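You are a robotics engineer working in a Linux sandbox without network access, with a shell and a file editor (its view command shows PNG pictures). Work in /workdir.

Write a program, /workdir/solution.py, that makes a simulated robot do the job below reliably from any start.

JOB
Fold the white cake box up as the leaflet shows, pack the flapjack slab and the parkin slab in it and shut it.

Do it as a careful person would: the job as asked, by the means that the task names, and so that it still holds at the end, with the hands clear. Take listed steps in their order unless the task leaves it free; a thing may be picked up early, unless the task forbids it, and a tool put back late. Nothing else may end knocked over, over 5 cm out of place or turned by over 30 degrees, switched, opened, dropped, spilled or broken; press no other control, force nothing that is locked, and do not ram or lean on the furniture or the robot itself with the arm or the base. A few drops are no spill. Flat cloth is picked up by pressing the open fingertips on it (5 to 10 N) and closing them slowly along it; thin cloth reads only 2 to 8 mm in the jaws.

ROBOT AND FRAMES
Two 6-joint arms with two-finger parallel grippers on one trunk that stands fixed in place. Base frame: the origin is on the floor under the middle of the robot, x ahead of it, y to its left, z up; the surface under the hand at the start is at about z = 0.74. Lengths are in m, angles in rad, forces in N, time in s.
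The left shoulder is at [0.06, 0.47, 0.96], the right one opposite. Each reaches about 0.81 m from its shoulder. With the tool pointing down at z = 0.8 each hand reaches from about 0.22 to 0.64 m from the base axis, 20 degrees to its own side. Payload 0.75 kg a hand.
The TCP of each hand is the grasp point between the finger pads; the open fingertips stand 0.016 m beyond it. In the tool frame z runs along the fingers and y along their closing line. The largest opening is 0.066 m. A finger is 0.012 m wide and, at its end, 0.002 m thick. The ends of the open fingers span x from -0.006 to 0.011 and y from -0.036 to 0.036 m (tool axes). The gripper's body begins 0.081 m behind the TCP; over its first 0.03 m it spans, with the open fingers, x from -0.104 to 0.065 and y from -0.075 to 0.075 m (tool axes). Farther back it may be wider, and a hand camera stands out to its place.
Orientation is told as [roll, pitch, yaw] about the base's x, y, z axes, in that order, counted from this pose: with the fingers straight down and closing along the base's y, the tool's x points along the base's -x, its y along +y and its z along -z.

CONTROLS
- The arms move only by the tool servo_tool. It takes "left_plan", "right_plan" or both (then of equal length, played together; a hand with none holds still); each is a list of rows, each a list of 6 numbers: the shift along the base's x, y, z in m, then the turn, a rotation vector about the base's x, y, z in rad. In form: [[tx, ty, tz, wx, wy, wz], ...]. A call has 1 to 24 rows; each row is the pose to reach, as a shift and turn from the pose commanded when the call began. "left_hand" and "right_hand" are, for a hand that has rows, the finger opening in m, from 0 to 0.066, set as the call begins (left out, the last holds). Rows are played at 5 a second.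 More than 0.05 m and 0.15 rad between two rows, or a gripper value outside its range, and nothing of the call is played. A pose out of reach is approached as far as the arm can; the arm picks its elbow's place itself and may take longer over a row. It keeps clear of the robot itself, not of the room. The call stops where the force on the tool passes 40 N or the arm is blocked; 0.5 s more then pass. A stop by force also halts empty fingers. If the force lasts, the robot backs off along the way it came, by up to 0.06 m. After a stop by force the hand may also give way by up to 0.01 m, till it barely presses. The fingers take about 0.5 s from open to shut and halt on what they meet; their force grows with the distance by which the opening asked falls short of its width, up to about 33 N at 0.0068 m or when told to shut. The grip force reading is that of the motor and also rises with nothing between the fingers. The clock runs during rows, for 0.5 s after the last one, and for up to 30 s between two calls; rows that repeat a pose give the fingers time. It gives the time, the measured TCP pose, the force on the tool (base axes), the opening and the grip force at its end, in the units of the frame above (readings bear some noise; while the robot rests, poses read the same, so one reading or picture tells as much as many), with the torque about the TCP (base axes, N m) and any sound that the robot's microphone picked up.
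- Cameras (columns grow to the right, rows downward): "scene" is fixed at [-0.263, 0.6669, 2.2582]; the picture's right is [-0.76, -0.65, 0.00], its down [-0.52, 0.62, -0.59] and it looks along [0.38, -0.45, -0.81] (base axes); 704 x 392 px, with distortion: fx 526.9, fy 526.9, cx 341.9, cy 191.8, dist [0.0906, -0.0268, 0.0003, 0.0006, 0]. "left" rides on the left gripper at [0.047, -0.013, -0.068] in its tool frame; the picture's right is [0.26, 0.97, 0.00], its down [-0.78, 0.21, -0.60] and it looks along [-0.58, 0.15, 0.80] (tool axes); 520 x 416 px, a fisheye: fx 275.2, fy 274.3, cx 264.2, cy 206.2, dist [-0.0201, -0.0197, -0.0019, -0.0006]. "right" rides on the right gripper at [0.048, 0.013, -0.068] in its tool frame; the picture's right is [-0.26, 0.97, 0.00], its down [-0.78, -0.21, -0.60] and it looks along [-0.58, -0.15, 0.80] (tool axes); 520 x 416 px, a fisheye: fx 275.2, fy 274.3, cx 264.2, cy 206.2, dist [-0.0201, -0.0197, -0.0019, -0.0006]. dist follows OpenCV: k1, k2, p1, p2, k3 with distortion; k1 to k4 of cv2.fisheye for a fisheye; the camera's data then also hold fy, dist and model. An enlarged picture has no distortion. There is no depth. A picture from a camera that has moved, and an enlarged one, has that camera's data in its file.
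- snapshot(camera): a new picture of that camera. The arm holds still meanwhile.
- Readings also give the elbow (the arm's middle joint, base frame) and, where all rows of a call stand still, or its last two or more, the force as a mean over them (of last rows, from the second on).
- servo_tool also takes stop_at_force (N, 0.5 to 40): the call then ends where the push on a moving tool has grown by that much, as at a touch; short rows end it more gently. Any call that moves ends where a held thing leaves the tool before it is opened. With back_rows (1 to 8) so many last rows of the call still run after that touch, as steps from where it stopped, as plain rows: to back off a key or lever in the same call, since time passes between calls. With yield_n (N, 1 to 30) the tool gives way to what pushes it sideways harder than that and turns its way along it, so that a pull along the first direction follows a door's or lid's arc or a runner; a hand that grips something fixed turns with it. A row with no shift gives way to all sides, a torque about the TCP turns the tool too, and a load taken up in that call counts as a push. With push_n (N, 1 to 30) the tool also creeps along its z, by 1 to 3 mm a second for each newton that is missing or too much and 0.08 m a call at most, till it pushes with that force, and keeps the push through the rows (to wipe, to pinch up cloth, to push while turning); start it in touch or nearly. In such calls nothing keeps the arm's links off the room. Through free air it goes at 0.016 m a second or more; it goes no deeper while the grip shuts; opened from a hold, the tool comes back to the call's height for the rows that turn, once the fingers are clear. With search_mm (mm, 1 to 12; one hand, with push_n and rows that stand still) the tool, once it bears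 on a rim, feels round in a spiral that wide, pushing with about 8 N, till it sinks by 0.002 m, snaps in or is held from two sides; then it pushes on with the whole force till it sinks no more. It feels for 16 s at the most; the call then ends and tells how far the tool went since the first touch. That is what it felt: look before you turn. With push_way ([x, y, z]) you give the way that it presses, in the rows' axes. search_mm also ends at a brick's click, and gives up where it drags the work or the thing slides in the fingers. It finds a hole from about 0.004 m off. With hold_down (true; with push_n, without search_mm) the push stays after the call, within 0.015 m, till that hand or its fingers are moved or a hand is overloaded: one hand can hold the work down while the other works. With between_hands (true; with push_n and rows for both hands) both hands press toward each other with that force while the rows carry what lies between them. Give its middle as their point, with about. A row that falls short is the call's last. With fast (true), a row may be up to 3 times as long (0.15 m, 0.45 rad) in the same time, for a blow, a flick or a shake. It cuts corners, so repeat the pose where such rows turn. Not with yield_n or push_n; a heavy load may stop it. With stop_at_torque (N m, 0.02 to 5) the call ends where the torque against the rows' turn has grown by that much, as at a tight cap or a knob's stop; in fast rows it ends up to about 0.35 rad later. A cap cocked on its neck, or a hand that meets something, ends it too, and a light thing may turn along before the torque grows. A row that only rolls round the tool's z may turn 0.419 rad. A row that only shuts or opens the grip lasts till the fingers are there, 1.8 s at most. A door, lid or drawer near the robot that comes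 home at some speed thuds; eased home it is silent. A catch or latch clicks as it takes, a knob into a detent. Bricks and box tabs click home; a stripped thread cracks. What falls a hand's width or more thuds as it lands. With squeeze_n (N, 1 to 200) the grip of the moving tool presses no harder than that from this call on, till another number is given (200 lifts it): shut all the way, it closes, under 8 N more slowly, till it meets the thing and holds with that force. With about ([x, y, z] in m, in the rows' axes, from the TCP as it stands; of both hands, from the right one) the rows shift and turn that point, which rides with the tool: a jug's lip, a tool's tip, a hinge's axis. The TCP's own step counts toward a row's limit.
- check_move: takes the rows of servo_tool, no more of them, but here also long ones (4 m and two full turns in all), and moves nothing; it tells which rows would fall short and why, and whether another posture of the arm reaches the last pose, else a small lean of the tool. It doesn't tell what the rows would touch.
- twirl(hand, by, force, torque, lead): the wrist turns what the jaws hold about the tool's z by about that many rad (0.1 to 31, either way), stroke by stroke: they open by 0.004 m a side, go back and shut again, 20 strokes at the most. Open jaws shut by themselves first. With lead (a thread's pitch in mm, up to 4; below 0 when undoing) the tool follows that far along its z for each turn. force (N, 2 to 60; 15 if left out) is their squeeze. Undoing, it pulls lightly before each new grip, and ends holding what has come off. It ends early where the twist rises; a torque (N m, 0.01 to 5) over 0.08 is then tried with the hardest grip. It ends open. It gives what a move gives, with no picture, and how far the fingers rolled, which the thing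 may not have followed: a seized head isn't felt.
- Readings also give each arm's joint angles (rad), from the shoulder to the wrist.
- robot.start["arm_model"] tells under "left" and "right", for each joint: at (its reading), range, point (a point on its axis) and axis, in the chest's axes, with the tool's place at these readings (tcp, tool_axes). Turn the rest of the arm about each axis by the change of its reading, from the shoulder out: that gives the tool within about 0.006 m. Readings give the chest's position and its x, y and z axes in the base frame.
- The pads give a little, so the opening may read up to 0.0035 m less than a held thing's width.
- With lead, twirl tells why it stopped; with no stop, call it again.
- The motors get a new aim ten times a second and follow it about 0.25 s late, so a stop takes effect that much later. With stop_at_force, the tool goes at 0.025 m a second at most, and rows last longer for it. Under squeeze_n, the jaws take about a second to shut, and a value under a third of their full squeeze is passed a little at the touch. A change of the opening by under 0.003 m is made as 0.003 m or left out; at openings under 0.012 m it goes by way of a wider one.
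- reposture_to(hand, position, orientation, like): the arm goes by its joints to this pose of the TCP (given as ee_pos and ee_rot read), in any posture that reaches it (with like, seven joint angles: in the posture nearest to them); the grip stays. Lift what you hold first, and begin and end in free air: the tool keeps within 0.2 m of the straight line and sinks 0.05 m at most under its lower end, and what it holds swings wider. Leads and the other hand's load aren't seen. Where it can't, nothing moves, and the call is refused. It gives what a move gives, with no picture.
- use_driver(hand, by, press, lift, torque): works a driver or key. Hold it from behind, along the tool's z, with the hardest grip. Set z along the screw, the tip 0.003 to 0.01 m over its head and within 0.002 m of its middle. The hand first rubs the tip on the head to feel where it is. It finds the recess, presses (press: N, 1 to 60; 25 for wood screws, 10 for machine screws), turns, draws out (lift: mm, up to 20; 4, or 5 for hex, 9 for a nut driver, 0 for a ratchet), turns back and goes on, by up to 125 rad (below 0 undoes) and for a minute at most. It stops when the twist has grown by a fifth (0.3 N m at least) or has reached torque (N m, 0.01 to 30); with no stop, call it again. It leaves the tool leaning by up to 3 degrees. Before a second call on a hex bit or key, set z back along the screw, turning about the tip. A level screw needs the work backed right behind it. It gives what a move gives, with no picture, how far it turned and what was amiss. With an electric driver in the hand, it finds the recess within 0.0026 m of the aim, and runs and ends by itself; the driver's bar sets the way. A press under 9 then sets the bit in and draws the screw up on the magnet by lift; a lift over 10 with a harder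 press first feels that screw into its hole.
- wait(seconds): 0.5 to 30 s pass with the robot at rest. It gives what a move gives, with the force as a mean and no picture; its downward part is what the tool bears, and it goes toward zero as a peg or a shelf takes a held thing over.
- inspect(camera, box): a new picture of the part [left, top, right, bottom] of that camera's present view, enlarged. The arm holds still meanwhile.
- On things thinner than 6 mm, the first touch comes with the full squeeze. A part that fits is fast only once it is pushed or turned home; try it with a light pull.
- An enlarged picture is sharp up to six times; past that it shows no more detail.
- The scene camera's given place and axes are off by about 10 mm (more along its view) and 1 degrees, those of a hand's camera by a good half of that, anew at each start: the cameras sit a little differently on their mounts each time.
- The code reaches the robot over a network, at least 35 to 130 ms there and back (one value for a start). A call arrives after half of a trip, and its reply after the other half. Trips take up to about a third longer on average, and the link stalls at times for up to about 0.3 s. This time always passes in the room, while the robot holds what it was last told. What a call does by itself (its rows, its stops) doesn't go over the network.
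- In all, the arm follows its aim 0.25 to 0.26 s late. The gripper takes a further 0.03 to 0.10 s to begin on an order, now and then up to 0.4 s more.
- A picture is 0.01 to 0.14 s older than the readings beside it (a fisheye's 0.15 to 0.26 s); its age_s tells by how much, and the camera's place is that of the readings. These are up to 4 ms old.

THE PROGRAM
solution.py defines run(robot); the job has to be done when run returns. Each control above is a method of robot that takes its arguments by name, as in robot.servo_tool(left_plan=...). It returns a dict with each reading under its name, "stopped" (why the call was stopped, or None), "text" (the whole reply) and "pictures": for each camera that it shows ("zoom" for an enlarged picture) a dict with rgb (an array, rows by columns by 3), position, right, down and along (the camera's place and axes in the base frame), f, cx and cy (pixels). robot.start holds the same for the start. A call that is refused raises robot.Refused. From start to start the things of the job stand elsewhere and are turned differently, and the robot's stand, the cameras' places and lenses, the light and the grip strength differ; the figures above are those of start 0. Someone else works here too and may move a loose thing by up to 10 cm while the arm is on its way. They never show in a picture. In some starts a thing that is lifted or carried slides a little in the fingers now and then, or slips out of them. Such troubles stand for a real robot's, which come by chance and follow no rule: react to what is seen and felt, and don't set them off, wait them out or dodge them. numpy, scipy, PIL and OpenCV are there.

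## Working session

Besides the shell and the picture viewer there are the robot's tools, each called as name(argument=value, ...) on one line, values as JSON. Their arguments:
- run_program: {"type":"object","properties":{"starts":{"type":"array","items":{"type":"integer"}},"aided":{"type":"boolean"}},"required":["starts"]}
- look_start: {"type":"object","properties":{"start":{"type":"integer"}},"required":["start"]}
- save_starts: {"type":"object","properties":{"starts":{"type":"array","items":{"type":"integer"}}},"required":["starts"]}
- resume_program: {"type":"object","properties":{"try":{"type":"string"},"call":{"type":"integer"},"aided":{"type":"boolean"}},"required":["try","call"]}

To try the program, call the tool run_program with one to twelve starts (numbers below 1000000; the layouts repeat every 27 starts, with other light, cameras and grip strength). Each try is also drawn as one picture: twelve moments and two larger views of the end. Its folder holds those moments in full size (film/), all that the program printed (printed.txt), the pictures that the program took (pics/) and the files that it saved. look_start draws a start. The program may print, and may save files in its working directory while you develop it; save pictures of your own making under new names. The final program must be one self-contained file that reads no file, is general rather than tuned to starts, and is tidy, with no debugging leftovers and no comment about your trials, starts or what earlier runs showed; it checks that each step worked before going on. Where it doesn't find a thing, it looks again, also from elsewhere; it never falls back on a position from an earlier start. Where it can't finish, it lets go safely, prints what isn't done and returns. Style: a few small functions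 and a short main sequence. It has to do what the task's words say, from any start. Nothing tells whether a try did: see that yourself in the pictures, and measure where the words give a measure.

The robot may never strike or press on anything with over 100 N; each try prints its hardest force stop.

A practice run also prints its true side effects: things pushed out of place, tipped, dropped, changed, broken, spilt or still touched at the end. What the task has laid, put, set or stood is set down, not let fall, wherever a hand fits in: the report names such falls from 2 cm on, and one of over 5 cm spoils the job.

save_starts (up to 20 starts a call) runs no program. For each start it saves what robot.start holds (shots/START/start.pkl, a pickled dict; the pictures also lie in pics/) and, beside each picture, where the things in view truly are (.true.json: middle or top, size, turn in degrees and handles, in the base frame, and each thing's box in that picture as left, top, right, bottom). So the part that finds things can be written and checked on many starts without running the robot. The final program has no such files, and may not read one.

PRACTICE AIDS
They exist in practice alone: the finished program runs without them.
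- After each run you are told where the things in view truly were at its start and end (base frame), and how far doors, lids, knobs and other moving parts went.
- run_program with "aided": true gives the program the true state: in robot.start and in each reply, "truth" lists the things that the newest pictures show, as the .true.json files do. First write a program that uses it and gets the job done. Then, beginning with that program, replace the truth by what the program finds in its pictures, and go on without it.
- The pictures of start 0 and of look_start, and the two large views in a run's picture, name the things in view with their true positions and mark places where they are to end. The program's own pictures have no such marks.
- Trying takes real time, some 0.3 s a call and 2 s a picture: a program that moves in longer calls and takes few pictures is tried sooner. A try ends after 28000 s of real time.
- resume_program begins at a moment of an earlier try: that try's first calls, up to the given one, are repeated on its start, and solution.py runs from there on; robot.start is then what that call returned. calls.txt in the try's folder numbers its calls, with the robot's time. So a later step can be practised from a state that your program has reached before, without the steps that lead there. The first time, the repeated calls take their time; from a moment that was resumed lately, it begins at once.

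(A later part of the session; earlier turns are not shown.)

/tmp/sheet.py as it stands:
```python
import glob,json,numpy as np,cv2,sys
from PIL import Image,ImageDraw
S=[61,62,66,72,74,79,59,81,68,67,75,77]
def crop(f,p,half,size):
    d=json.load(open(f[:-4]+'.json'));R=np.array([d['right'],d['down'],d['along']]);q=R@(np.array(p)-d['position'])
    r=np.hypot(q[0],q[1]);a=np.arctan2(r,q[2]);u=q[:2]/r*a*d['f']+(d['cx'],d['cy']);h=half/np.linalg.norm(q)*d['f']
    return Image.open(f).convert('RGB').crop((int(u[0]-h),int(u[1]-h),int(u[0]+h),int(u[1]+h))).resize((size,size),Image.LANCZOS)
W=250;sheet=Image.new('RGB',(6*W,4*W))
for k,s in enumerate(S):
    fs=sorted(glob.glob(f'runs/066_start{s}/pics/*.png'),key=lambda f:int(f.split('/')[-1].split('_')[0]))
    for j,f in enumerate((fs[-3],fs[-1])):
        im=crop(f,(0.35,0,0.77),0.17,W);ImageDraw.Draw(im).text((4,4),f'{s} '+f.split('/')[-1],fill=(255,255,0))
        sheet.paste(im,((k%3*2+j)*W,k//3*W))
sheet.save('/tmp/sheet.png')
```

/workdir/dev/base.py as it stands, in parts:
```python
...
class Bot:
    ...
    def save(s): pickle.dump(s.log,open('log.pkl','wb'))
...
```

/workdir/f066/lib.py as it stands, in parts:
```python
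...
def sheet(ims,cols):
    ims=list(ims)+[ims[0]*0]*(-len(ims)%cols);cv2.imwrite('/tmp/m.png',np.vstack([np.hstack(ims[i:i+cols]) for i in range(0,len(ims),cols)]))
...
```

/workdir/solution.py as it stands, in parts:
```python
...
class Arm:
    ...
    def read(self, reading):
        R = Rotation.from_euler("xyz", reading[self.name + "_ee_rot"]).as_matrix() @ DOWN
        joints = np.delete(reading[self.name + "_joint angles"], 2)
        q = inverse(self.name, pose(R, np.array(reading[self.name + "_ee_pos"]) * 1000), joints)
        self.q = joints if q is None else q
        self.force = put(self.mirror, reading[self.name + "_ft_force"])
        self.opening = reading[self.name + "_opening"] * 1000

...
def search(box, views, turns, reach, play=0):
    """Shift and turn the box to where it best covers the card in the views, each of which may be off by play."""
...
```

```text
truly, at the start (base frame, m): white cake box middle [0.4, -0.034, 0.741], turned -164.0 degrees; flapjack slab middle [0.337, -0.443, 0.75], turned -12.0 degrees; white cake box inside top [0.4, -0.036, 0.743], turned -164.0 degrees; parkin slab middle [0.362, 0.338, 0.75], turned 63.0 degrees; white cake box wall top middle [0.364, 0.089, 0.741], turned to -0.0 degrees (shut 90.0, open 0.0); white cake box front wall middle [0.372, 0.063, 0.741], turned to -0.0 degrees (shut 90.0, open 0.0); white cake box inner wall middle [0.357, 0.115, 0.741], turned to 0.0 degrees (shut 90.0, open 0.0); white cake box right front ear middle [0.27, 0.035, 0.741], turned to -0.0 degrees (shut 90.0, open 0.0); white cake box left front ear middle [0.473, 0.093, 0.741], turned to -0.0 degrees (shut 90.0, open 0.0); white cake box right side middle [0.298, -0.063, 0.741], turned to 0.0 degrees (shut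 90.0, open 0.0); white cake box right back ear middle [0.326, -0.16, 0.741], turned to 0.0 degrees (shut 90.0, open 0.0); white cake box left side middle [0.501, -0.005, 0.741], turned to -0.0 degrees (shut 90.0, open 0.0); white cake box right lid wing middle [0.363, -0.252, 0.741], turned to 0.0 degrees (shut 90.0, open 0.0); white cake box back wall middle [0.427, -0.131, 0.741], turned to -0.0 degrees (shut 90.0, open 0.0); white cake box lid middle [0.453, -0.223, 0.741], turned to 0.0 degrees (shut 90.0, open 0.0); white cake box left back ear middle [0.529, -0.102, 0.741], turned to 0.0 degrees (shut 90.0, open 0.0)
truly, at the end (base frame, m): white cake box wall top middle [0.345, 0.093, 0.79], turned to 89.3 degrees (shut 90.0, open 0.0); white cake box front wall middle [0.345, 0.097, 0.766], turned to 89.4 degrees (shut 90.0, open 0.0); white cake box lid flap middle [0.345, 0.085, 0.771], turned to 87.3 degrees (shut 90.0, open 0.0); white cake box back wall middle [0.344, -0.058, 0.766], turned to 87.4 degrees (shut 90.0, open 0.0); white cake box lid middle [0.345, 0.013, 0.79], turned to 92.2 degrees (shut 90.0, open 0.0); white cake box right lid wing middle [0.27, 0.016, 0.772], turned to 98.4 degrees (shut 90.0, open 0.0); white cake box right side middle [0.263, 0.02, 0.766], turned to 89.8 degrees (shut 90.0, open 0.0); white cake box left side middle [0.426, 0.019, 0.766], turned to 89.7 degrees (shut 90.0, open 0.0)
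truly, parts that move: white cake box wall top turns from 90 (shut) to 0 (open) degrees: -0 at the start, -0 to 97.9 on the way, 89.3 at the end; white cake box front wall turns from 90 (shut) to 0 (open) degrees: -0 at the start, -0 to 90.5 on the way, 89.4 at the end; white cake box inner wall turns from 90 (shut) to 0 (open) degrees: 0 at the start, 0 to 109 on the way, 89.8 at the end; white cake box right front ear turns from 90 (shut) to 0 (open) degrees: -0 at the start, -22.2 to 143.2 on the way, 89.6 at the end; white cake box left front ear turns from 90 (shut) to 0 (open) degrees: -0 at the start, -23 to 145.2 on the way, 89.6 at the end; white cake box right side turns from 90 (shut) to 0 (open) degrees: 0 at the start, 0 to 144.2 on the way, 89.8 at the end; white cake box right back ear turns from 90 (shut) to 0 (open) degrees: 0 at the start, -22.1 to 157.3 on the way, 90.1 at the end; white cake box left side turns from 90 (shut) to 0 (open) degrees: -0 at the start, -0 to 144.5 on the way, 89.7 at the end
The box is folded, packed and shut.

start 125: the program ran to its end; ended at 1351 s after 653 calls; force stops 0; side effects: none; picture: runs/067_start125/film.png
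truly, at the start (base frame, m): white cake box middle [0.289, -0.017, 0.741], turned -8.0 degrees; flapjack slab middle [0.438, -0.259, 0.75], turned -165.0 degrees; white cake box inside top [0.289, -0.015, 0.743], turned -8.0 degrees; parkin slab middle [0.489, 0.399, 0.75], turned 82.0 degrees; white cake box lid middle [0.317, 0.177, 0.741], turned to 0.0 degrees (shut 90.0, open 0.0); white cake box back wall middle [0.303, 0.083, 0.741], turned to -0.0 degrees (shut 90.0, open 0.0); white cake box right lid wing middle [0.412, 0.166, 0.741], turned to 0.0 degrees (shut 90.0, open 0.0); white cake box right back ear middle [0.407, 0.067, 0.741], turned to 0.0 degrees (shut 90.0, open 0.0); white cake box wall top middle [0.27, -0.144, 0.741], turned to -0.0 degrees (shut 90.0, open 0.0); white cake box left lid wing middle [0.223, 0.194, 0.741], turned to 0.0 degrees (shut 90.0, open 0.0); white cake box inner wall middle [0.266, -0.171, 0.741], turned to 0.0 degrees (shut 90.0, open 0.0); white cake box front wall middle [0.274, -0.117, 0.741], turned to -0.0 degrees (shut 90.0, open 0.0); white cake box right front ear middle [0.378, -0.134, 0.741], turned to -0.0 degrees (shut 90.0, open 0.0); white cake box lid flap middle [0.33, 0.267, 0.741], turned to 0.0 degrees (shut 90.0, open 0.0); white cake box left back ear middle [0.199, 0.097, 0.741], turned to 0.0 degrees (shut 90.0, open 0.0); white cake box right side middle [0.393, -0.032, 0.741], turned to -0.0 degrees (shut 90.0, open 0.0)
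truly, at the end (base frame, m): white cake box middle [0.341, -0.02, 0.741], turned 0.0 degrees; white cake box wall top middle [0.341, -0.093, 0.79], turned to 89.5 degrees (shut 90.0, open 0.0); white cake box front wall middle [0.341, -0.097, 0.766], turned to 89.4 degrees (shut 90.0, open 0.0); white cake box inner wall middle [0.341, -0.089, 0.766], turned to 89.6 degrees (shut 90.0, open 0.0); white cake box back wall middle [0.342, 0.058, 0.766], turned to 87.6 degrees (shut 90.0, open 0.0); white cake box lid middle [0.341, -0.013, 0.788], turned to 93.4 degrees (shut 90.0, open 0.0); white cake box left lid wing middle [0.267, -0.015, 0.77], turned to 98.2 degrees (shut 90.0, open 0.0); white cake box left side middle [0.259, -0.019, 0.766], turned to 89.7 degrees (shut 90.0, open 0.0); white cake box right side middle [0.423, -0.02, 0.766], turned to 89.7 degrees (shut 90.0, open 0.0); box leaflet middle [0.671, 0.132, 0.873], turned -96.0 degrees
truly, parts that move: white cake box lid turns from 90 (shut) to 0 (open) degrees: 0 at the start, -0.6 to 93.4 on the way, 93.4 at the end; white cake box back wall turns from 90 (shut) to 0 (open) degrees: -0 at the start, -0.3 to 90.6 on the way, 87.6 at the end; white cake box right lid wing turns from 90 (shut) to 0 (open) degrees: 0 at the start, 0 to 168.7 on the way, 99.3 at the end; white cake box right back ear turns from 90 (shut) to 0 (open) degrees: 0 at the start, -14.8 to 157.2 on the way, 90.5 at the end; white cake box wall top turns from 90 (shut) to 0 (open) degrees: -0 at the start, -0 to 98 on the way, 89.5 at the end; white cake box left lid wing turns from 90 (shut) to 0 (open) degrees: 0 at the start, 0 to 166.8 on the way, 98.2 at the end; white cake box inner wall turns from 90 (shut) to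 0 (open) degrees: 0 at the start, 0 to 108.5 on the way, 89.6 at the end; white cake box front wall turns from 90 (shut) to 0 (open) degrees: -0 at the start, -0 to 90.5 on the way, 89.4 at the end
The box is folded, packed and shut.

start 127: the program ran to its end; ended at 1225 s after 636 calls; force stops 0; side effects: none; picture: runs/067_start127/film.png
truly, at the start (base frame, m): white cake box middle [0.347, 0.102, 0.741], turned 23.0 degrees; flapjack slab middle [0.358, -0.249, 0.75], turned -88.0 degrees; white cake box inside top [0.347, 0.104, 0.743], turned 23.0 degrees; parkin slab middle [0.522, 0.364, 0.75], turned 152.0 degrees; white cake box left front ear middle [0.291, -0.034, 0.741], turned to -0.0 degrees (shut 90.0, open 0.0); white cake box inner wall middle [0.409, -0.04, 0.741], turned to 0.0 degrees (shut 90.0, open 0.0); white cake box wall top middle [0.398, -0.015, 0.741], turned to -0.0 degrees (shut 90.0, open 0.0); white cake box front wall middle [0.387, 0.01, 0.741], turned to -0.0 degrees (shut 90.0, open 0.0); white cake box back wall middle [0.307, 0.195, 0.741], turned to -0.0 degrees (shut 90.0, open 0.0); white cake box right back ear middle [0.404, 0.236, 0.741], turned to 0.0 degrees (shut 90.0, open 0.0); white cake box left side middle [0.25, 0.06, 0.741], turned to -0.0 degrees (shut 90.0, open 0.0); white cake box lid middle [0.269, 0.282, 0.741], turned to 0.0 degrees (shut 90.0, open 0.0); white cake box right lid wing middle [0.355, 0.323, 0.741], turned to 0.0 degrees (shut 90.0, open 0.0); white cake box right side middle [0.444, 0.144, 0.741], turned to -0.0 degrees (shut 90.0, open 0.0); white cake box right front ear middle [0.485, 0.05, 0.741], turned to -0.0 degrees (shut 90.0, open 0.0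); white cake box left back ear middle [0.211, 0.152, 0.741], turned to 0.0 degrees (shut 90.0, open 0.0)
truly, at the end (base frame, m): white cake box middle [0.334, -0.018, 0.741], turned 0.0 degrees; white cake box inside top [0.334, -0.016, 0.743], turned 0.0 degrees; white cake box wall top middle [0.334, -0.092, 0.79], turned to 89.7 degrees (shut 90.0, open 0.0); white cake box front wall middle [0.334, -0.095, 0.766], turned to 89.4 degrees (shut 90.0, open 0.0); white cake box inner wall middle [0.334, -0.088, 0.766], turned to 89.5 degrees (shut 90.0, open 0.0); white cake box lid flap middle [0.334, -0.083, 0.768], turned to 86.7 degrees (shut 90.0, open 0.0); white cake box back wall middle [0.333, 0.06, 0.766], turned to 87.6 degrees (shut 90.0, open 0.0); white cake box lid middle [0.334, -0.011, 0.789], turned to 93.0 degrees (shut 90.0, open 0.0); white cake box right side middle [0.415, -0.018, 0.766], turned to 89.7 degrees (shut 90.0, open 0.0); white cake box left side middle [0.252, -0.018, 0.766], turned to 89.7 degrees (shut 90.0, open 0.0)
truly, parts that move: white cake box left front ear turns from 90 (shut) to 0 (open) degrees: -0 at the start, -17.1 to 142.6 on the way, 89.6 at the end; white cake box inner wall turns from 90 (shut) to 0 (open) degrees: 0 at the start, 0 to 108.7 on the way, 89.5 at the end; white cake box wall top turns from 90 (shut) to 0 (open) degrees: -0 at the start, -0 to 97.5 on the way, 89.7 at the end; white cake box front wall turns from 90 (shut) to 0 (open) degrees: -0 at the start, -0 to 90.5 on the way, 89.4 at the end; white cake box back wall turns from 90 (shut) to 0 (open) degrees: -0 at the start, -0.4 to 90.7 on the way, 87.6 at the end; white cake box right back ear turns from 90 (shut) to 0 (open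) degrees: 0 at the start, -24.1 to 162.4 on the way, 91.6 at the end; white cake box left side turns from 90 (shut) to 0 (open) degrees: -0 at the start, -0 to 142.3 on the way, 89.7 at the end; white cake box lid turns from 90 (shut) to 0 (open) degrees: 0 at the start, -0.2 to 93.7 on the way, 93 at the end
The box is folded, packed and shut.
```

```bash
cd /workdir; sed -i 's/^S=.*/S=[109,110,111,112,114,117,118,119,123,124,125,127]/; s/066_start/067_start/' /tmp/sheet.py; python3 /tmp/sheet.py; cmp solution.py runs/067_start109/solution.py && echo "solution.py is the one that was run"
python3 - <<'E'
import ast,re
src=open('/workdir/solution.py').read();t=ast.parse(src)
names=[n.name for n in ast.walk(t) if isinstance(n,(ast.FunctionDef,ast.ClassDef))]+[x.id for n in t.body if isinstance(n,ast.Assign) for g in n.targets for x in ast.walk(g) if isinstance(x,ast.Name)]
print('unused:',[n for n in set(names) if len(re.findall(r'\b'+n+r'\b',src))<2])
print([l for l in src.split('\n') if re.search(r'print\(|open\(|truth|TODO|debug|import ',l)])
E
for d in runs/067_start*; do echo -n "$d waits=$(grep -c wait $d/calls.txt) "; awk '{print $4,$5,$6,$7,$8}' $d/calls.txt | sort | uniq -c | tr '\n' ';' | tr -s ' '; echo; done
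```

```text
solution.py is the one that was run
unused: []
['import re', 'import cv2', 'import numpy as np', 'from scipy.ndimage import map_coordinates', 'from scipy.optimize import least_squares', 'from scipy.spatial.transform import Rotation', '        print("The box is folded, packed and shut.")', '        print(f"Not done: {\', \'.join(left_to_do)} ({trouble}).")', '            print("The hands could not be parked.")']
runs/067_start109 waits=11  82 reposture_to ; 484 servo_tool ; 102 snapshot ; 11 wait ;
runs/067_start110 waits=11  72 reposture_to ; 456 servo_tool ; 92 snapshot ; 11 wait ;
runs/067_start111 waits=11  77 reposture_to ; 486 servo_tool ; 96 snapshot ; 11 wait ;
runs/067_start112 waits=11  72 reposture_to ; 440 servo_tool ; 92 snapshot ; 11 wait ;
runs/067_start114 waits=11  72 reposture_to ; 456 servo_tool ; 92 snapshot ; 11 wait ;
runs/067_start117 waits=11  79 reposture_to ; 497 servo_tool ; 102 snapshot ; 11 wait ;
runs/067_start118 waits=11  72 reposture_to ; 457 servo_tool ; 92 snapshot ; 11 wait ;
runs/067_start119 waits=11  72 reposture_to ; 439 servo_tool ; 92 snapshot ; 11 wait ;
runs/067_start123 waits=11  74 reposture_to ; 457 servo_tool ; 100 snapshot ; 11 wait ;
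runs/067_start124 waits=11  80 reposture_to ; 491 servo_tool ; 102 snapshot ; 11 wait ;
runs/067_start125 waits=11  76 reposture_to ; 469 servo_tool ; 97 snapshot ; 11 wait ;
runs/067_start127 waits=11  72 reposture_to ; 461 servo_tool ; 92 snapshot ; 11 wait ;
```

View /tmp/sheet.png

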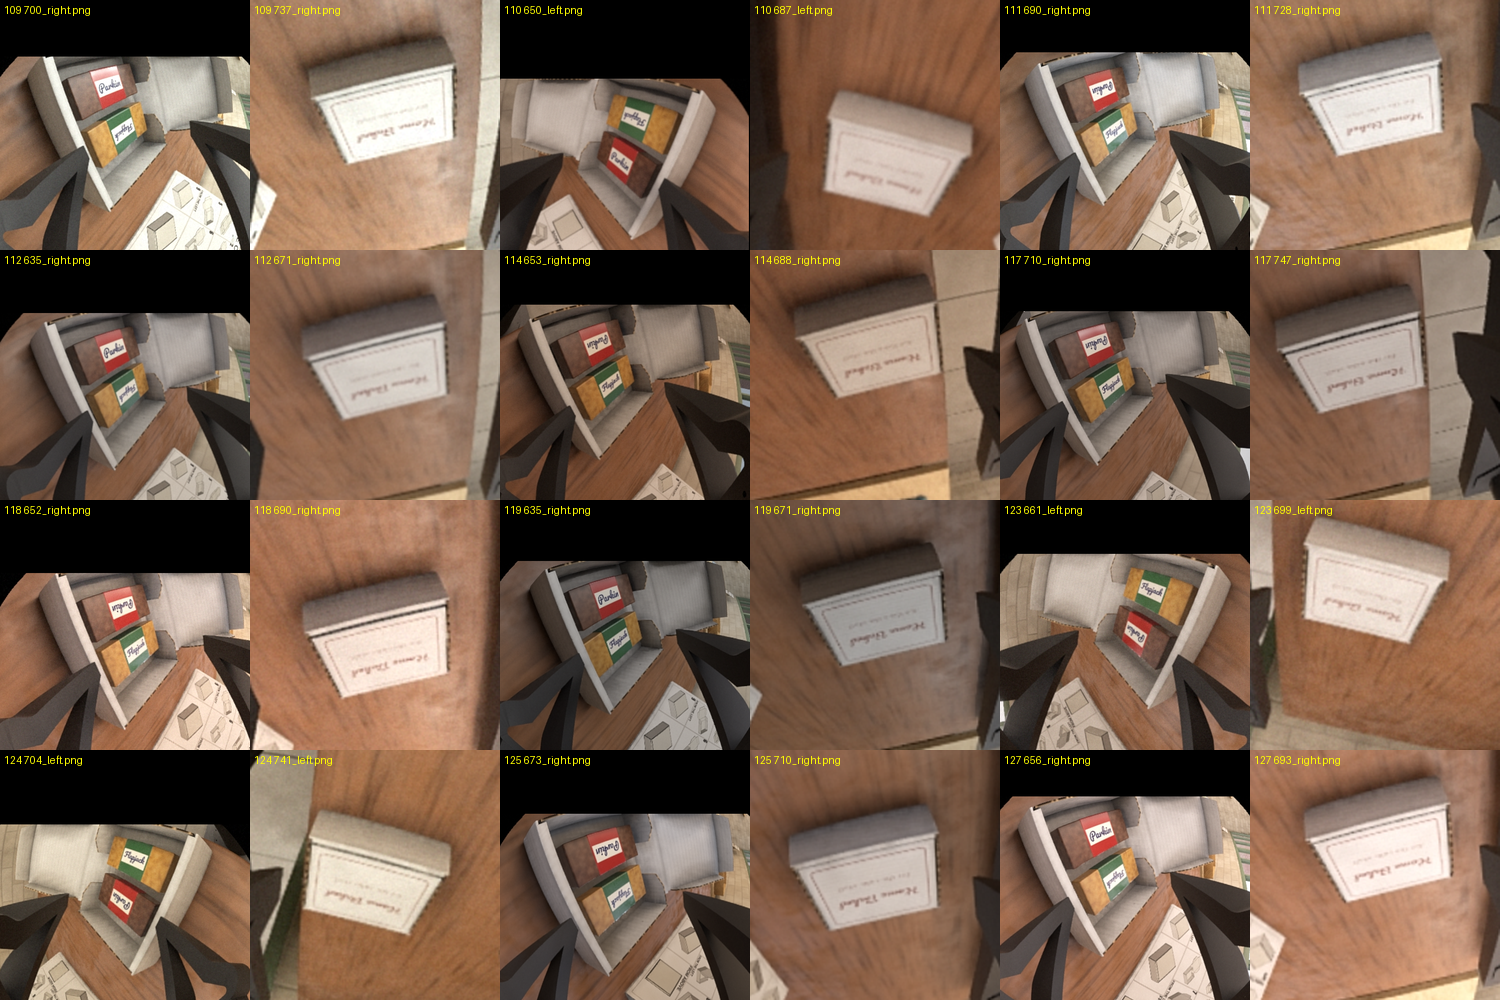

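run_program(starts=[130,132,134,135,149,156], aided=false)

```text
start 130: the program ran to its end; ended at 1254 s after 632 calls; force stops 0; side effects: none; picture: runs/068_start130/film.png
truly, at the start (base frame, m): white cake box middle [0.392, -0.032, 0.741], turned 16.0 degrees; flapjack slab middle [0.414, -0.342, 0.75], turned 114.0 degrees; white cake box inside top [0.391, -0.031, 0.743], turned 16.0 degrees; parkin slab middle [0.504, 0.331, 0.75], turned -102.0 degrees; white cake box lid middle [0.339, 0.157, 0.741], turned to 0.0 degrees (shut 90.0, open 0.0); white cake box inner wall middle [0.433, -0.182, 0.741], turned to 0.0 degrees (shut 90.0, open 0.0); white cake box back wall middle [0.365, 0.065, 0.741], turned to -0.0 degrees (shut 90.0, open 0.0); white cake box wall top middle [0.426, -0.156, 0.741], turned to -0.0 degrees (shut 90.0, open 0.0); white cake box front wall middle [0.419, -0.129, 0.741], turned to -0.0 degrees (shut 90.0, open 0.0); white cake box left lid wing middle [0.246, 0.134, 0.741], turned to 0.0 degrees (shut 90.0, open 0.0); white cake box left front ear middle [0.317, -0.159, 0.741], turned to -0.0 degrees (shut 90.0, open 0.0); white cake box right lid wing middle [0.43, 0.185, 0.741], turned to 0.0 degrees (shut 90.0, open 0.0); white cake box left back ear middle [0.263, 0.036, 0.741], turned to 0.0 degrees (shut 90.0, open 0.0); white cake box lid flap middle [0.315, 0.244, 0.741], turned to 0.0 degrees (shut 90.0, open 0.0); white cake box right back ear middle [0.466, 0.093, 0.741], turned to 0.0 degrees (shut 90.0, open 0.0); white cake box right front ear middle [0.521, -0.103, 0.741], turned to -0.0 degrees (shut 90.0, open 0.0)
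truly, at the end (base frame, m): white cake box wall top middle [0.348, -0.094, 0.79], turned to 89.5 degrees (shut 90.0, open 0.0); white cake box front wall middle [0.348, -0.098, 0.766], turned to 89.4 degrees (shut 90.0, open 0.0); white cake box inner wall middle [0.348, -0.09, 0.766], turned to 89.6 degrees (shut 90.0, open 0.0); white cake box lid flap middle [0.348, -0.086, 0.769], turned to 86.7 degrees (shut 90.0, open 0.0); white cake box back wall middle [0.35, 0.057, 0.766], turned to 87.5 degrees (shut 90.0, open 0.0); white cake box lid middle [0.349, -0.014, 0.789], turned to 93.0 degrees (shut 90.0, open 0.0); white cake box left lid wing middle [0.275, -0.015, 0.771], turned to 98.5 degrees (shut 90.0, open 0.0); white cake box right side middle [0.43, -0.022, 0.766], turned to 89.7 degrees (shut 90.0, open 0.0); white cake box left side middle [0.267, -0.019, 0.766], turned to 89.7 degrees (shut 90.0, open 0.0)
truly, parts that move: white cake box lid turns from 90 (shut) to 0 (open) degrees: 0 at the start, -0.4 to 93.1 on the way, 93 at the end; white cake box inner wall turns from 90 (shut) to 0 (open) degrees: 0 at the start, 0 to 108.8 on the way, 89.6 at the end; white cake box back wall turns from 90 (shut) to 0 (open) degrees: -0 at the start, -0.4 to 90.6 on the way, 87.5 at the end; white cake box wall top turns from 90 (shut) to 0 (open) degrees: -0 at the start, -0 to 97.5 on the way, 89.5 at the end; white cake box front wall turns from 90 (shut) to 0 (open) degrees: -0 at the start, -0 to 90.5 on the way, 89.4 at the end; white cake box left lid wing turns from 90 (shut) to 0 (open) degrees: 0 at the start, 0 to 167.3 on the way, 98.5 at the end; white cake box left front ear turns from 90 (shut) to 0 (open) degrees: -0 at the start,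 -16 to 134.6 on the way, 89.6 at the end; white cake box right lid wing turns from 90 (shut) to 0 (open) degrees: 0 at the start, 0 to 172 on the way, 101.2 at the end
The box is folded, packed and shut.

start 132: the program ran to its end; ended at 1260 s after 659 calls; force stops 0; side effects: none; picture: runs/068_start132/film.png
truly, at the start (base frame, m): white cake box middle [0.426, 0.035, 0.741], turned 5.0 degrees; flapjack slab middle [0.443, -0.399, 0.75], turned 51.0 degrees; white cake box inside top [0.425, 0.037, 0.743], turned 5.0 degrees; parkin slab middle [0.551, 0.352, 0.75], turned 132.0 degrees; white cake box lid middle [0.407, 0.231, 0.741], turned to 0.0 degrees (shut 90.0, open 0.0); white cake box back wall middle [0.416, 0.136, 0.741], turned to -0.0 degrees (shut 90.0, open 0.0); white cake box left lid wing middle [0.312, 0.225, 0.741], turned to 0.0 degrees (shut 90.0, open 0.0); white cake box right lid wing middle [0.501, 0.243, 0.741], turned to 0.0 degrees (shut 90.0, open 0.0); white cake box lid flap middle [0.398, 0.321, 0.741], turned to 0.0 degrees (shut 90.0, open 0.0); white cake box left back ear middle [0.311, 0.125, 0.741], turned to 0.0 degrees (shut 90.0, open 0.0); white cake box left front ear middle [0.33, -0.077, 0.741], turned to -0.0 degrees (shut 90.0, open 0.0); white cake box right back ear middle [0.521, 0.145, 0.741], turned to 0.0 degrees (shut 90.0, open 0.0); white cake box wall top middle [0.438, -0.092, 0.741], turned to -0.0 degrees (shut 90.0, open 0.0); white cake box inner wall middle [0.44, -0.119, 0.741], turned to 0.0 degrees (shut 90.0, open 0.0); white cake box front wall middle [0.435, -0.065, 0.741], turned to -0.0 degrees (shut 90.0, open 0.0); white cake box left side middle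 [0.32, 0.025, 0.741], turned to -0.0 degrees (shut 90.0, open 0.0)
truly, at the end (base frame, m): white cake box middle [0.348, -0.019, 0.741], turned -1.0 degrees; white cake box wall top middle [0.348, -0.093, 0.79], turned to 90.0 degrees (shut 90.0, open 0.0); white cake box front wall middle [0.347, -0.096, 0.766], turned to 89.4 degrees (shut 90.0, open 0.0); white cake box inner wall middle [0.348, -0.089, 0.766], turned to 89.1 degrees (shut 90.0, open 0.0); white cake box lid flap middle [0.348, -0.085, 0.769], turned to 86.9 degrees (shut 90.0, open 0.0); white cake box back wall middle [0.349, 0.058, 0.766], turned to 87.5 degrees (shut 90.0, open 0.0); white cake box lid middle [0.348, -0.012, 0.789], turned to 92.7 degrees (shut 90.0, open 0.0); white cake box left side middle [0.267, -0.019, 0.766], turned to 89.7 degrees (shut 90.0, open 0.0); white cake box right side middle [0.43, -0.02, 0.766], turned to 89.7 degrees (shut 90.0, open 0.0)
truly, parts that move: white cake box lid turns from 90 (shut) to 0 (open) degrees: 0 at the start, -0.3 to 92.7 on the way, 92.7 at the end; white cake box back wall turns from 90 (shut) to 0 (open) degrees: -0 at the start, -0.5 to 90.6 on the way, 87.5 at the end; white cake box left lid wing turns from 90 (shut) to 0 (open) degrees: 0 at the start, 0 to 167.7 on the way, 98.2 at the end; white cake box right lid wing turns from 90 (shut) to 0 (open) degrees: 0 at the start, 0 to 165.3 on the way, 96.9 at the end; white cake box lid flap turns from 90 (shut) to 0 (open) degrees: 0 at the start, 0 to 123.4 on the way, 86.9 at the end; white cake box left back ear turns from 90 (shut) to 0 (open) degrees: 0 at the start, -20.4 to 161 on the way, 90.3 at the end; white cake box left front ear turns from 90 (shut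) to 0 (open) degrees: -0 at the start, -20.5 to 143.9 on the way, 89.6 at the end; white cake box right back ear turns from 90 (shut) to 0 (open) degrees: 0 at the start, -15 to 159.2 on the way, 90.4 at the end
The box is folded, packed and shut.

start 134: the program ran to its end; ended at 1238 s after 616 calls; force stops 0; side effects: none; picture: runs/068_start134/film.png
truly, at the start (base frame, m): white cake box middle [0.353, 0.007, 0.741], turned 170.0 degrees; flapjack slab middle [0.55, -0.246, 0.75], turned -137.0 degrees; white cake box inside top [0.352, 0.005, 0.743], turned 170.0 degrees; parkin slab middle [0.32, 0.476, 0.75], turned 157.0 degrees; white cake box right back ear middle [0.232, -0.074, 0.741], turned to 0.0 degrees (shut 90.0, open 0.0); white cake box back wall middle [0.335, -0.093, 0.741], turned to -0.0 degrees (shut 90.0, open 0.0); white cake box inner wall middle [0.379, 0.159, 0.741], turned to 0.0 degrees (shut 90.0, open 0.0); white cake box wall top middle [0.375, 0.133, 0.741], turned to -0.0 degrees (shut 90.0, open 0.0); white cake box right lid wing middle [0.225, -0.173, 0.741], turned to 0.0 degrees (shut 90.0, open 0.0); white cake box right side middle [0.249, 0.025, 0.741], turned to -0.0 degrees (shut 90.0, open 0.0); white cake box lid middle [0.319, -0.187, 0.741], turned to 0.0 degrees (shut 90.0, open 0.0); white cake box front wall middle [0.37, 0.106, 0.741], turned to -0.0 degrees (shut 90.0, open 0.0); white cake box right front ear middle [0.266, 0.126, 0.741], turned to -0.0 degrees (shut 90.0, open 0.0); white cake box left back ear middle [0.439, -0.11, 0.741], turned to 0.0 degrees (shut 90.0, open 0.0); white cake box left front ear middle [0.474, 0.09, 0.741], turned to -0.0 degrees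 (shut 90.0, open 0.0); white cake box left lid wing middle [0.413, -0.206, 0.741], turned to 0.0 degrees (shut 90.0, open 0.0)
truly, at the end (base frame, m): white cake box wall top middle [0.339, 0.094, 0.79], turned to 89.6 degrees (shut 90.0, open 0.0); white cake box front wall middle [0.339, 0.098, 0.766], turned to 89.4 degrees (shut 90.0, open 0.0); white cake box inner wall middle [0.339, 0.091, 0.766], turned to 89.6 degrees (shut 90.0, open 0.0); white cake box back wall middle [0.339, -0.057, 0.766], turned to 87.6 degrees (shut 90.0, open 0.0); white cake box lid middle [0.339, 0.014, 0.787], turned to 94.6 degrees (shut 90.0, open 0.0); white cake box right side middle [0.258, 0.021, 0.766], turned to 89.7 degrees (shut 90.0, open 0.0); white cake box left side middle [0.421, 0.021, 0.766], turned to 89.7 degrees (shut 90.0, open 0.0)
truly, parts that move: white cake box right back ear turns from 90 (shut) to 0 (open) degrees: 0 at the start, -17.4 to 160.7 on the way, 90.5 at the end; white cake box back wall turns from 90 (shut) to 0 (open) degrees: -0 at the start, -0.9 to 90.6 on the way, 87.6 at the end; white cake box inner wall turns from 90 (shut) to 0 (open) degrees: 0 at the start, 0 to 106.9 on the way, 89.6 at the end; white cake box wall top turns from 90 (shut) to 0 (open) degrees: -0 at the start, -0 to 98.1 on the way, 89.6 at the end; white cake box right lid wing turns from 90 (shut) to 0 (open) degrees: 0 at the start, 0 to 166.7 on the way, 97.9 at the end; white cake box right side turns from 90 (shut) to 0 (open) degrees: -0 at the start, -0 to 142.4 on the way, 89.7 at the end; white cake box lid turns from 90 (shut) to 0 (open) degrees: 0 at the start, -0.3 to 94.6 on the way, 94.6 at the end; white cake box front wall turns from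 90 (shut) to 0 (open) degrees: -0 at the start, -0 to 90.6 on the way, 89.4 at the end
The box is folded, packed and shut.

start 135: the program ran to its end; ended at 1211 s after 629 calls; force stops 0; side effects: none; picture: runs/068_start135/film.png
truly, at the start (base frame, m): white cake box middle [0.319, -0.126, 0.741], turned -31.0 degrees; flapjack slab middle [0.408, -0.459, 0.75], turned -51.0 degrees; white cake box inside top [0.32, -0.125, 0.743], turned -31.0 degrees; parkin slab middle [0.585, 0.229, 0.75], turned 87.0 degrees; white cake box right front ear middle [0.357, -0.268, 0.741], turned to -0.0 degrees (shut 90.0, open 0.0); white cake box inner wall middle [0.239, -0.259, 0.741], turned to 0.0 degrees (shut 90.0, open 0.0); white cake box wall top middle [0.253, -0.236, 0.741], turned to -0.0 degrees (shut 90.0, open 0.0); white cake box front wall middle [0.267, -0.213, 0.741], turned to -0.0 degrees (shut 90.0, open 0.0); white cake box left back ear middle [0.28, 0.014, 0.741], turned to 0.0 degrees (shut 90.0, open 0.0); white cake box right side middle [0.41, -0.181, 0.741], turned to -0.0 degrees (shut 90.0, open 0.0); white cake box left lid wing middle [0.339, 0.094, 0.741], turned to 0.0 degrees (shut 90.0, open 0.0); white cake box back wall middle [0.371, -0.04, 0.741], turned to -0.0 degrees (shut 90.0, open 0.0); white cake box lid middle [0.42, 0.042, 0.741], turned to 0.0 degrees (shut 90.0, open 0.0); white cake box left side middle [0.228, -0.072, 0.741], turned to -0.0 degrees (shut 90.0, open 0.0); white cake box left front ear middle [0.176, -0.16, 0.741], turned to -0.0 degrees (shut 90.0, open 0.0); white cake box lid flap middle [0.466, 0.12, 0.741], turned to 0.0 degrees (shut 90.0, open 0.0)
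truly, at the end (base frame, m): white cake box middle [0.346, -0.016, 0.741], turned 0.0 degrees; white cake box inside top [0.346, -0.014, 0.743], turned 0.0 degrees; white cake box wall top middle [0.346, -0.089, 0.79], turned to 90.5 degrees (shut 90.0, open 0.0); white cake box front wall middle [0.346, -0.092, 0.766], turned to 89.4 degrees (shut 90.0, open 0.0); white cake box inner wall middle [0.346, -0.085, 0.766], turned to 88.6 degrees (shut 90.0, open 0.0); white cake box lid flap middle [0.346, -0.081, 0.769], turned to 87.0 degrees (shut 90.0, open 0.0); white cake box back wall middle [0.346, 0.062, 0.766], turned to 87.5 degrees (shut 90.0, open 0.0); white cake box lid middle [0.346, -0.009, 0.789], turned to 92.6 degrees (shut 90.0, open 0.0); box leaflet middle [0.66, -0.16, 0.873], turned -91.0 degrees; white cake box left side middle [0.264, -0.016, 0.766], turned to 89.7 degrees (shut 90.0, open 0.0); white cake box right side middle [0.428, -0.016, 0.766], turned to 89.7 degrees (shut 90.0, open 0.0)
truly, parts that move: white cake box right front ear turns from 90 (shut) to 0 (open) degrees: -0 at the start, -18.7 to 142.8 on the way, 89.6 at the end; white cake box inner wall turns from 90 (shut) to 0 (open) degrees: 0 at the start, 0 to 109.4 on the way, 88.6 at the end; white cake box wall top turns from 90 (shut) to 0 (open) degrees: -0 at the start, -0 to 98.5 on the way, 90.5 at the end; white cake box front wall turns from 90 (shut) to 0 (open) degrees: -0 at the start, -0 to 90.6 on the way, 89.4 at the end; white cake box left back ear turns from 90 (shut) to 0 (open) degrees: 0 at the start, -12.4 to 164.3 on the way, 91.1 at the end; white cake box right side turns from 90 (shut) to 0 (open) degrees: -0 at the start, -0 to 142.9 on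 the way, 89.7 at the end; white cake box left lid wing turns from 90 (shut) to 0 (open) degrees: 0 at the start, 0 to 167.8 on the way, 98.9 at the end; white cake box back wall turns from 90 (shut) to 0 (open) degrees: -0 at the start, -0.3 to 91.4 on the way, 87.5 at the end
The box is folded, packed and shut.

start 149: the program ran to its end; ended at 1277 s after 637 calls; force stops 0; side effects: none; picture: runs/068_start149/film.png
truly, at the start (base frame, m): white cake box middle [0.431, 0.036, 0.741], turned 108.0 degrees; flapjack slab middle [0.528, -0.381, 0.75], turned 112.0 degrees; white cake box inside top [0.429, 0.035, 0.743], turned 108.0 degrees; parkin slab middle [0.44, 0.287, 0.75], turned -109.0 degrees; white cake box right back ear middle [0.303, 0.104, 0.741], turned to 0.0 degrees (shut 90.0, open 0.0); white cake box right side middle [0.398, 0.136, 0.741], turned to 0.0 degrees (shut 90.0, open 0.0); white cake box back wall middle [0.335, 0.004, 0.741], turned to -0.0 degrees (shut 90.0, open 0.0); white cake box right lid wing middle [0.212, 0.063, 0.741], turned to 0.0 degrees (shut 90.0, open 0.0); white cake box lid middle [0.245, -0.026, 0.741], turned to 0.0 degrees (shut 90.0, open 0.0); white cake box left lid wing middle [0.272, -0.118, 0.741], turned to 0.0 degrees (shut 90.0, open 0.0); white cake box right front ear middle [0.495, 0.168, 0.741], turned to -0.0 degrees (shut 90.0, open 0.0); white cake box left back ear middle [0.369, -0.096, 0.741], turned to 0.0 degrees (shut 90.0, open 0.0); white cake box front wall middle [0.527, 0.068, 0.741], turned to -0.0 degrees (shut 90.0, open 0.0); white cake box left side middle [0.465, -0.064, 0.741], turned to -0.0 degrees (shut 90.0, open 0.0); white cake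 box wall top middle [0.553, 0.076, 0.741], turned to -0.0 degrees (shut 90.0, open 0.0); white cake box lid flap middle [0.159, -0.055, 0.741], turned to 0.0 degrees (shut 90.0, open 0.0)
truly, at the end (base frame, m): white cake box middle [0.347, 0.021, 0.741], turned -179.0 degrees; white cake box wall top middle [0.346, 0.094, 0.79], turned to 89.7 degrees (shut 90.0, open 0.0); white cake box front wall middle [0.346, 0.098, 0.766], turned to 89.4 degrees (shut 90.0, open 0.0); white cake box inner wall middle [0.346, 0.09, 0.766], turned to 89.5 degrees (shut 90.0, open 0.0); white cake box lid flap middle [0.346, 0.086, 0.768], turned to 86.4 degrees (shut 90.0, open 0.0); white cake box back wall middle [0.348, -0.057, 0.766], turned to 87.6 degrees (shut 90.0, open 0.0); white cake box lid middle [0.347, 0.014, 0.788], turned to 93.3 degrees (shut 90.0, open 0.0); white cake box right side middle [0.265, 0.019, 0.766], turned to 89.7 degrees (shut 90.0, open 0.0); white cake box left side middle [0.429, 0.022, 0.766], turned to 89.7 degrees (shut 90.0, open 0.0)
truly, parts that move: white cake box right back ear turns from 90 (shut) to 0 (open) degrees: 0 at the start, -11.7 to 166.6 on the way, 91 at the end; white cake box right side turns from 90 (shut) to 0 (open) degrees: 0 at the start, 0 to 140.1 on the way, 89.7 at the end; white cake box back wall turns from 90 (shut) to 0 (open) degrees: -0 at the start, -0.1 to 90.8 on the way, 87.6 at the end; white cake box right lid wing turns from 90 (shut) to 0 (open) degrees: 0 at the start, 0 to 164.1 on the way, 96.4 at the end; white cake box lid turns from 90 (shut) to 0 (open) degrees: 0 at the start, -0.4 to 93.3 on the way, 93.3 at the end; white cake box left lid wing turns from 90 (shut) to 0 (open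) degrees: 0 at the start, 0 to 167.2 on the way, 98.5 at the end; white cake box right front ear turns from 90 (shut) to 0 (open) degrees: -0 at the start, -11.7 to 142.5 on the way, 89.6 at the end; white cake box left back ear turns from 90 (shut) to 0 (open) degrees: 0 at the start, -24.3 to 161.2 on the way, 90.7 at the end
The box is folded, packed and shut.

start 156: the program ran to its end; ended at 1423 s after 719 calls; force stops 0; side effects: none; picture: runs/068_start156/film.png
truly, at the start (base frame, m): white cake box middle [0.382, 0.065, 0.741], turned 130.0 degrees; flapjack slab middle [0.51, -0.345, 0.75], turned 52.0 degrees; white cake box inside top [0.381, 0.064, 0.743], turned 130.0 degrees; parkin slab middle [0.407, 0.456, 0.75], turned 51.0 degrees; white cake box left lid wing middle [0.29, -0.136, 0.741], turned to 0.0 degrees (shut 90.0, open 0.0); white cake box left back ear middle [0.373, -0.08, 0.741], turned to 0.0 degrees (shut 90.0, open 0.0); white cake box lid middle [0.232, -0.061, 0.741], turned to -0.0 degrees (shut 90.0, open 0.0); white cake box back wall middle [0.305, 0.0, 0.741], turned to -0.0 degrees (shut 90.0, open 0.0); white cake box left side middle [0.45, -0.016, 0.741], turned to -0.0 degrees (shut 90.0, open 0.0); white cake box lid flap middle [0.162, -0.119, 0.741], turned to -0.0 degrees (shut 90.0, open 0.0); white cake box right lid wing middle [0.168, 0.01, 0.741], turned to 0.0 degrees (shut 90.0, open 0.0); white cake box right side middle [0.315, 0.146, 0.741], turned to 0.0 degrees (shut 90.0, open 0.0); white cake box right back ear middle [0.238, 0.082, 0.741], turned to 0.0 degrees (shut 90.0, open 0.0); white cake box right front ear middle [0.393, 0.212, 0.741], turned to -0.0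 degrees (shut 90.0, open 0.0); white cake box left front ear middle [0.529, 0.05, 0.741], turned to -0.0 degrees (shut 90.0, open 0.0); white cake box front wall middle [0.46, 0.129, 0.741], turned to -0.0 degrees (shut 90.0, open 0.0)
truly, at the end (base frame, m): white cake box wall top middle [0.34, 0.084, 0.79], turned to 88.8 degrees (shut 90.0, open 0.0); white cake box front wall middle [0.34, 0.087, 0.766], turned to 89.4 degrees (shut 90.0, open 0.0); white cake box lid flap middle [0.34, 0.075, 0.77], turned to 87.2 degrees (shut 90.0, open 0.0); white cake box back wall middle [0.347, -0.068, 0.766], turned to 87.4 degrees (shut 90.0, open 0.0); white cake box lid middle [0.343, 0.003, 0.79], turned to 92.4 degrees (shut 90.0, open 0.0); white cake box left side middle [0.425, 0.014, 0.766], turned to 89.7 degrees (shut 90.0, open 0.0); white cake box right side middle [0.262, 0.006, 0.766], turned to 90.9 degrees (shut 90.0, open 0.0)
truly, parts that move: white cake box left lid wing turns from 90 (shut) to 0 (open) degrees: 0 at the start, 0 to 170.3 on the way, 100.1 at the end; white cake box left back ear turns from 90 (shut) to 0 (open) degrees: 0 at the start, -23.9 to 157.2 on the way, 89.8 at the end; white cake box lid turns from 90 (shut) to 0 (open) degrees: -0 at the start, -1.4 to 92.6 on the way, 92.4 at the end; white cake box back wall turns from 90 (shut) to 0 (open) degrees: -0 at the start, -0.3 to 90.6 on the way, 87.4 at the end; white cake box left side turns from 90 (shut) to 0 (open) degrees: -0 at the start, -0 to 144.8 on the way, 89.7 at the end; white cake box lid flap turns from 90 (shut) to 0 (open) degrees: -0 at the start, -0 to 125.4 on the way, 87.2 at the end; white cake box right lid wing turns from 90 (shut) to 0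 (open) degrees: 0 at the start, 0 to 167 on the way, 98.3 at the end; white cake box right side turns from 90 (shut) to 0 (open) degrees: 0 at the start, 0 to 141.3 on the way, 90.9 at the end
The box is folded, packed and shut.
```

```bash
cd /workdir; sed -i 's/^S=.*/S=[130,132,134,135,149,156]/; s/067_start/068_start/; s/(6\*W,4\*W)/(6*W,2*W)/' /tmp/sheet.py; python3 /tmp/sheet.py; cmp solution.py runs/068_start156/solution.py && echo "solution.py is the one that was run"
for d in runs/068_start*; do echo "$d $(awk '{print $4}' $d/calls.txt | sort | uniq -c | tr '\n' ';' | tr -s ' ')"; done
```

```text
solution.py is the one that was run
runs/068_start130  74 reposture_to; 452 servo_tool; 95 snapshot; 11 wait;
runs/068_start132  74 reposture_to; 476 servo_tool; 98 snapshot; 11 wait;
runs/068_start134  74 reposture_to; 438 servo_tool; 93 snapshot; 11 wait;
runs/068_start135  72 reposture_to; 454 servo_tool; 92 snapshot; 11 wait;
runs/068_start149  74 reposture_to; 454 servo_tool; 98 snapshot; 11 wait;
runs/068_start156  81 reposture_to; 512 servo_tool; 115 snapshot; 11 wait;
```

View /tmp/sheet.png

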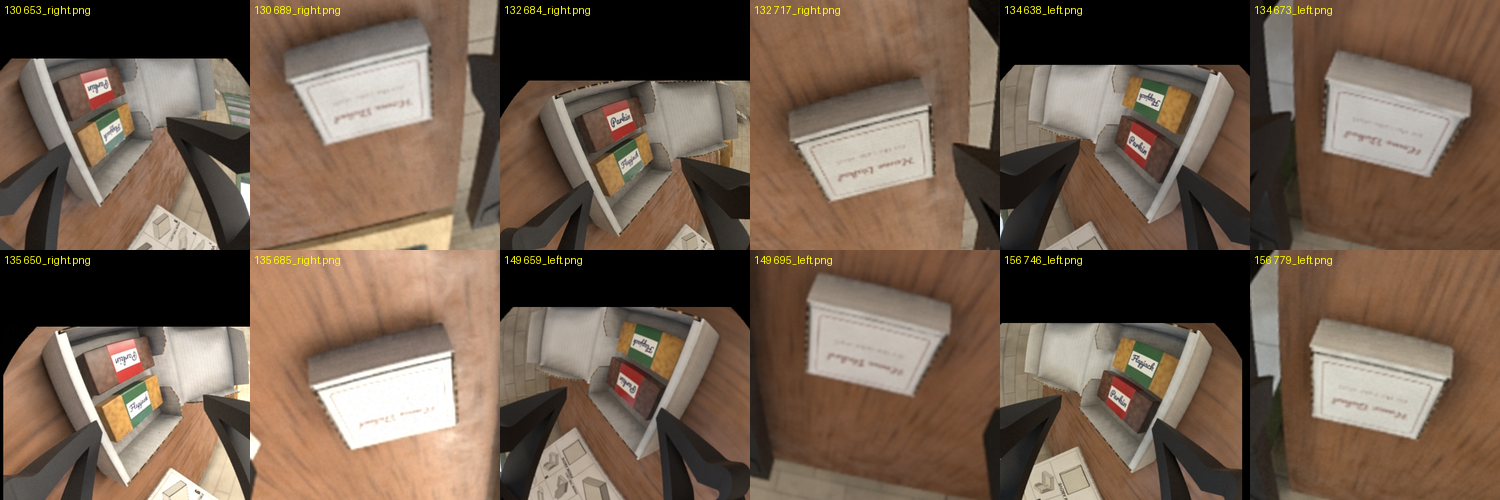

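```bash
cd /workdir; python3 - <<'E'
import glob
for d in sorted(glob.glob('runs/06[78]_start*')):
    ph=[0];calls=[l.split()[3] for l in open(d+'/calls.txt')]
    for c in calls:
        if c=='wait': ph.append(0)
        ph[-1]+=c=='snapshot'
    print(d[-3:],ph)
E
```

```text
109 [35, 7, 4, 4, 8, 0, 3, 3, 6, 9, 21, 2]
110 [31, 7, 4, 4, 8, 0, 3, 3, 6, 6, 18, 2]
111 [31, 7, 4, 4, 12, 0, 3, 3, 6, 6, 18, 2]
112 [31, 7, 4, 4, 8, 0, 3, 3, 6, 6, 18, 2]
114 [31, 7, 4, 4, 8, 0, 3, 3, 6, 6, 18, 2]
117 [31, 7, 4, 4, 12, 0, 3, 3, 6, 6, 24, 2]
118 [31, 7, 4, 4, 8, 0, 3, 3, 6, 6, 18, 2]
119 [31, 7, 4, 4, 8, 0, 3, 3, 6, 6, 18, 2]
123 [37, 7, 4, 4, 8, 0, 3, 3, 6, 6, 20, 2]
124 [41, 7, 4, 4, 8, 0, 3, 3, 6, 6, 18, 2]
125 [33, 7, 4, 4, 8, 0, 3, 3, 6, 9, 18, 2]
127 [31, 7, 4, 4, 8, 0, 3, 3, 6, 6, 18, 2]
130 [31, 7, 4, 4, 8, 0, 3, 3, 6, 6, 21, 2]
132 [31, 7, 4, 4, 8, 0, 3, 3, 6, 6, 24, 2]
134 [29, 7, 4, 4, 8, 0, 3, 3, 6, 9, 18, 2]
135 [31, 7, 4, 4, 8, 0, 3, 3, 6, 6, 18, 2]
149 [31, 7, 4, 4, 8, 0, 3, 3, 6, 6, 24, 2]
156 [33, 7, 4, 4, 8, 0, 3, 3, 6, 6, 39, 2]
```

```bash
cd /workdir; cat > /tmp/seq.py <<'E'
import glob,sys
from PIL import Image,ImageDraw
def pics(s): return sorted((f for f in glob.glob(f'runs/06[78]_start{s}/pics/*.png') if '/000_' not in f),key=lambda f:int(f.split('/')[-1].split('_')[0]))
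items=[(156,f) for f in pics(156)[-37:-2]]+[(117,f) for f in pics(117)[-20:-5]]
W,H=170,136;sheet=Image.new('RGB',(10*W,5*H))
for k,(s,f) in enumerate(items):
    im=Image.open(f).convert('RGB').resize((W,H),Image.LANCZOS);ImageDraw.Draw(im).text((2,H-12),f'{s} '+f.split('/')[-1][:5],fill=(255,255,0));sheet.paste(im,(k%10*W,k//10*H))
sheet.save('/tmp/seq.png')
E
python3 /tmp/seq.py
```

```text
(no output)
```

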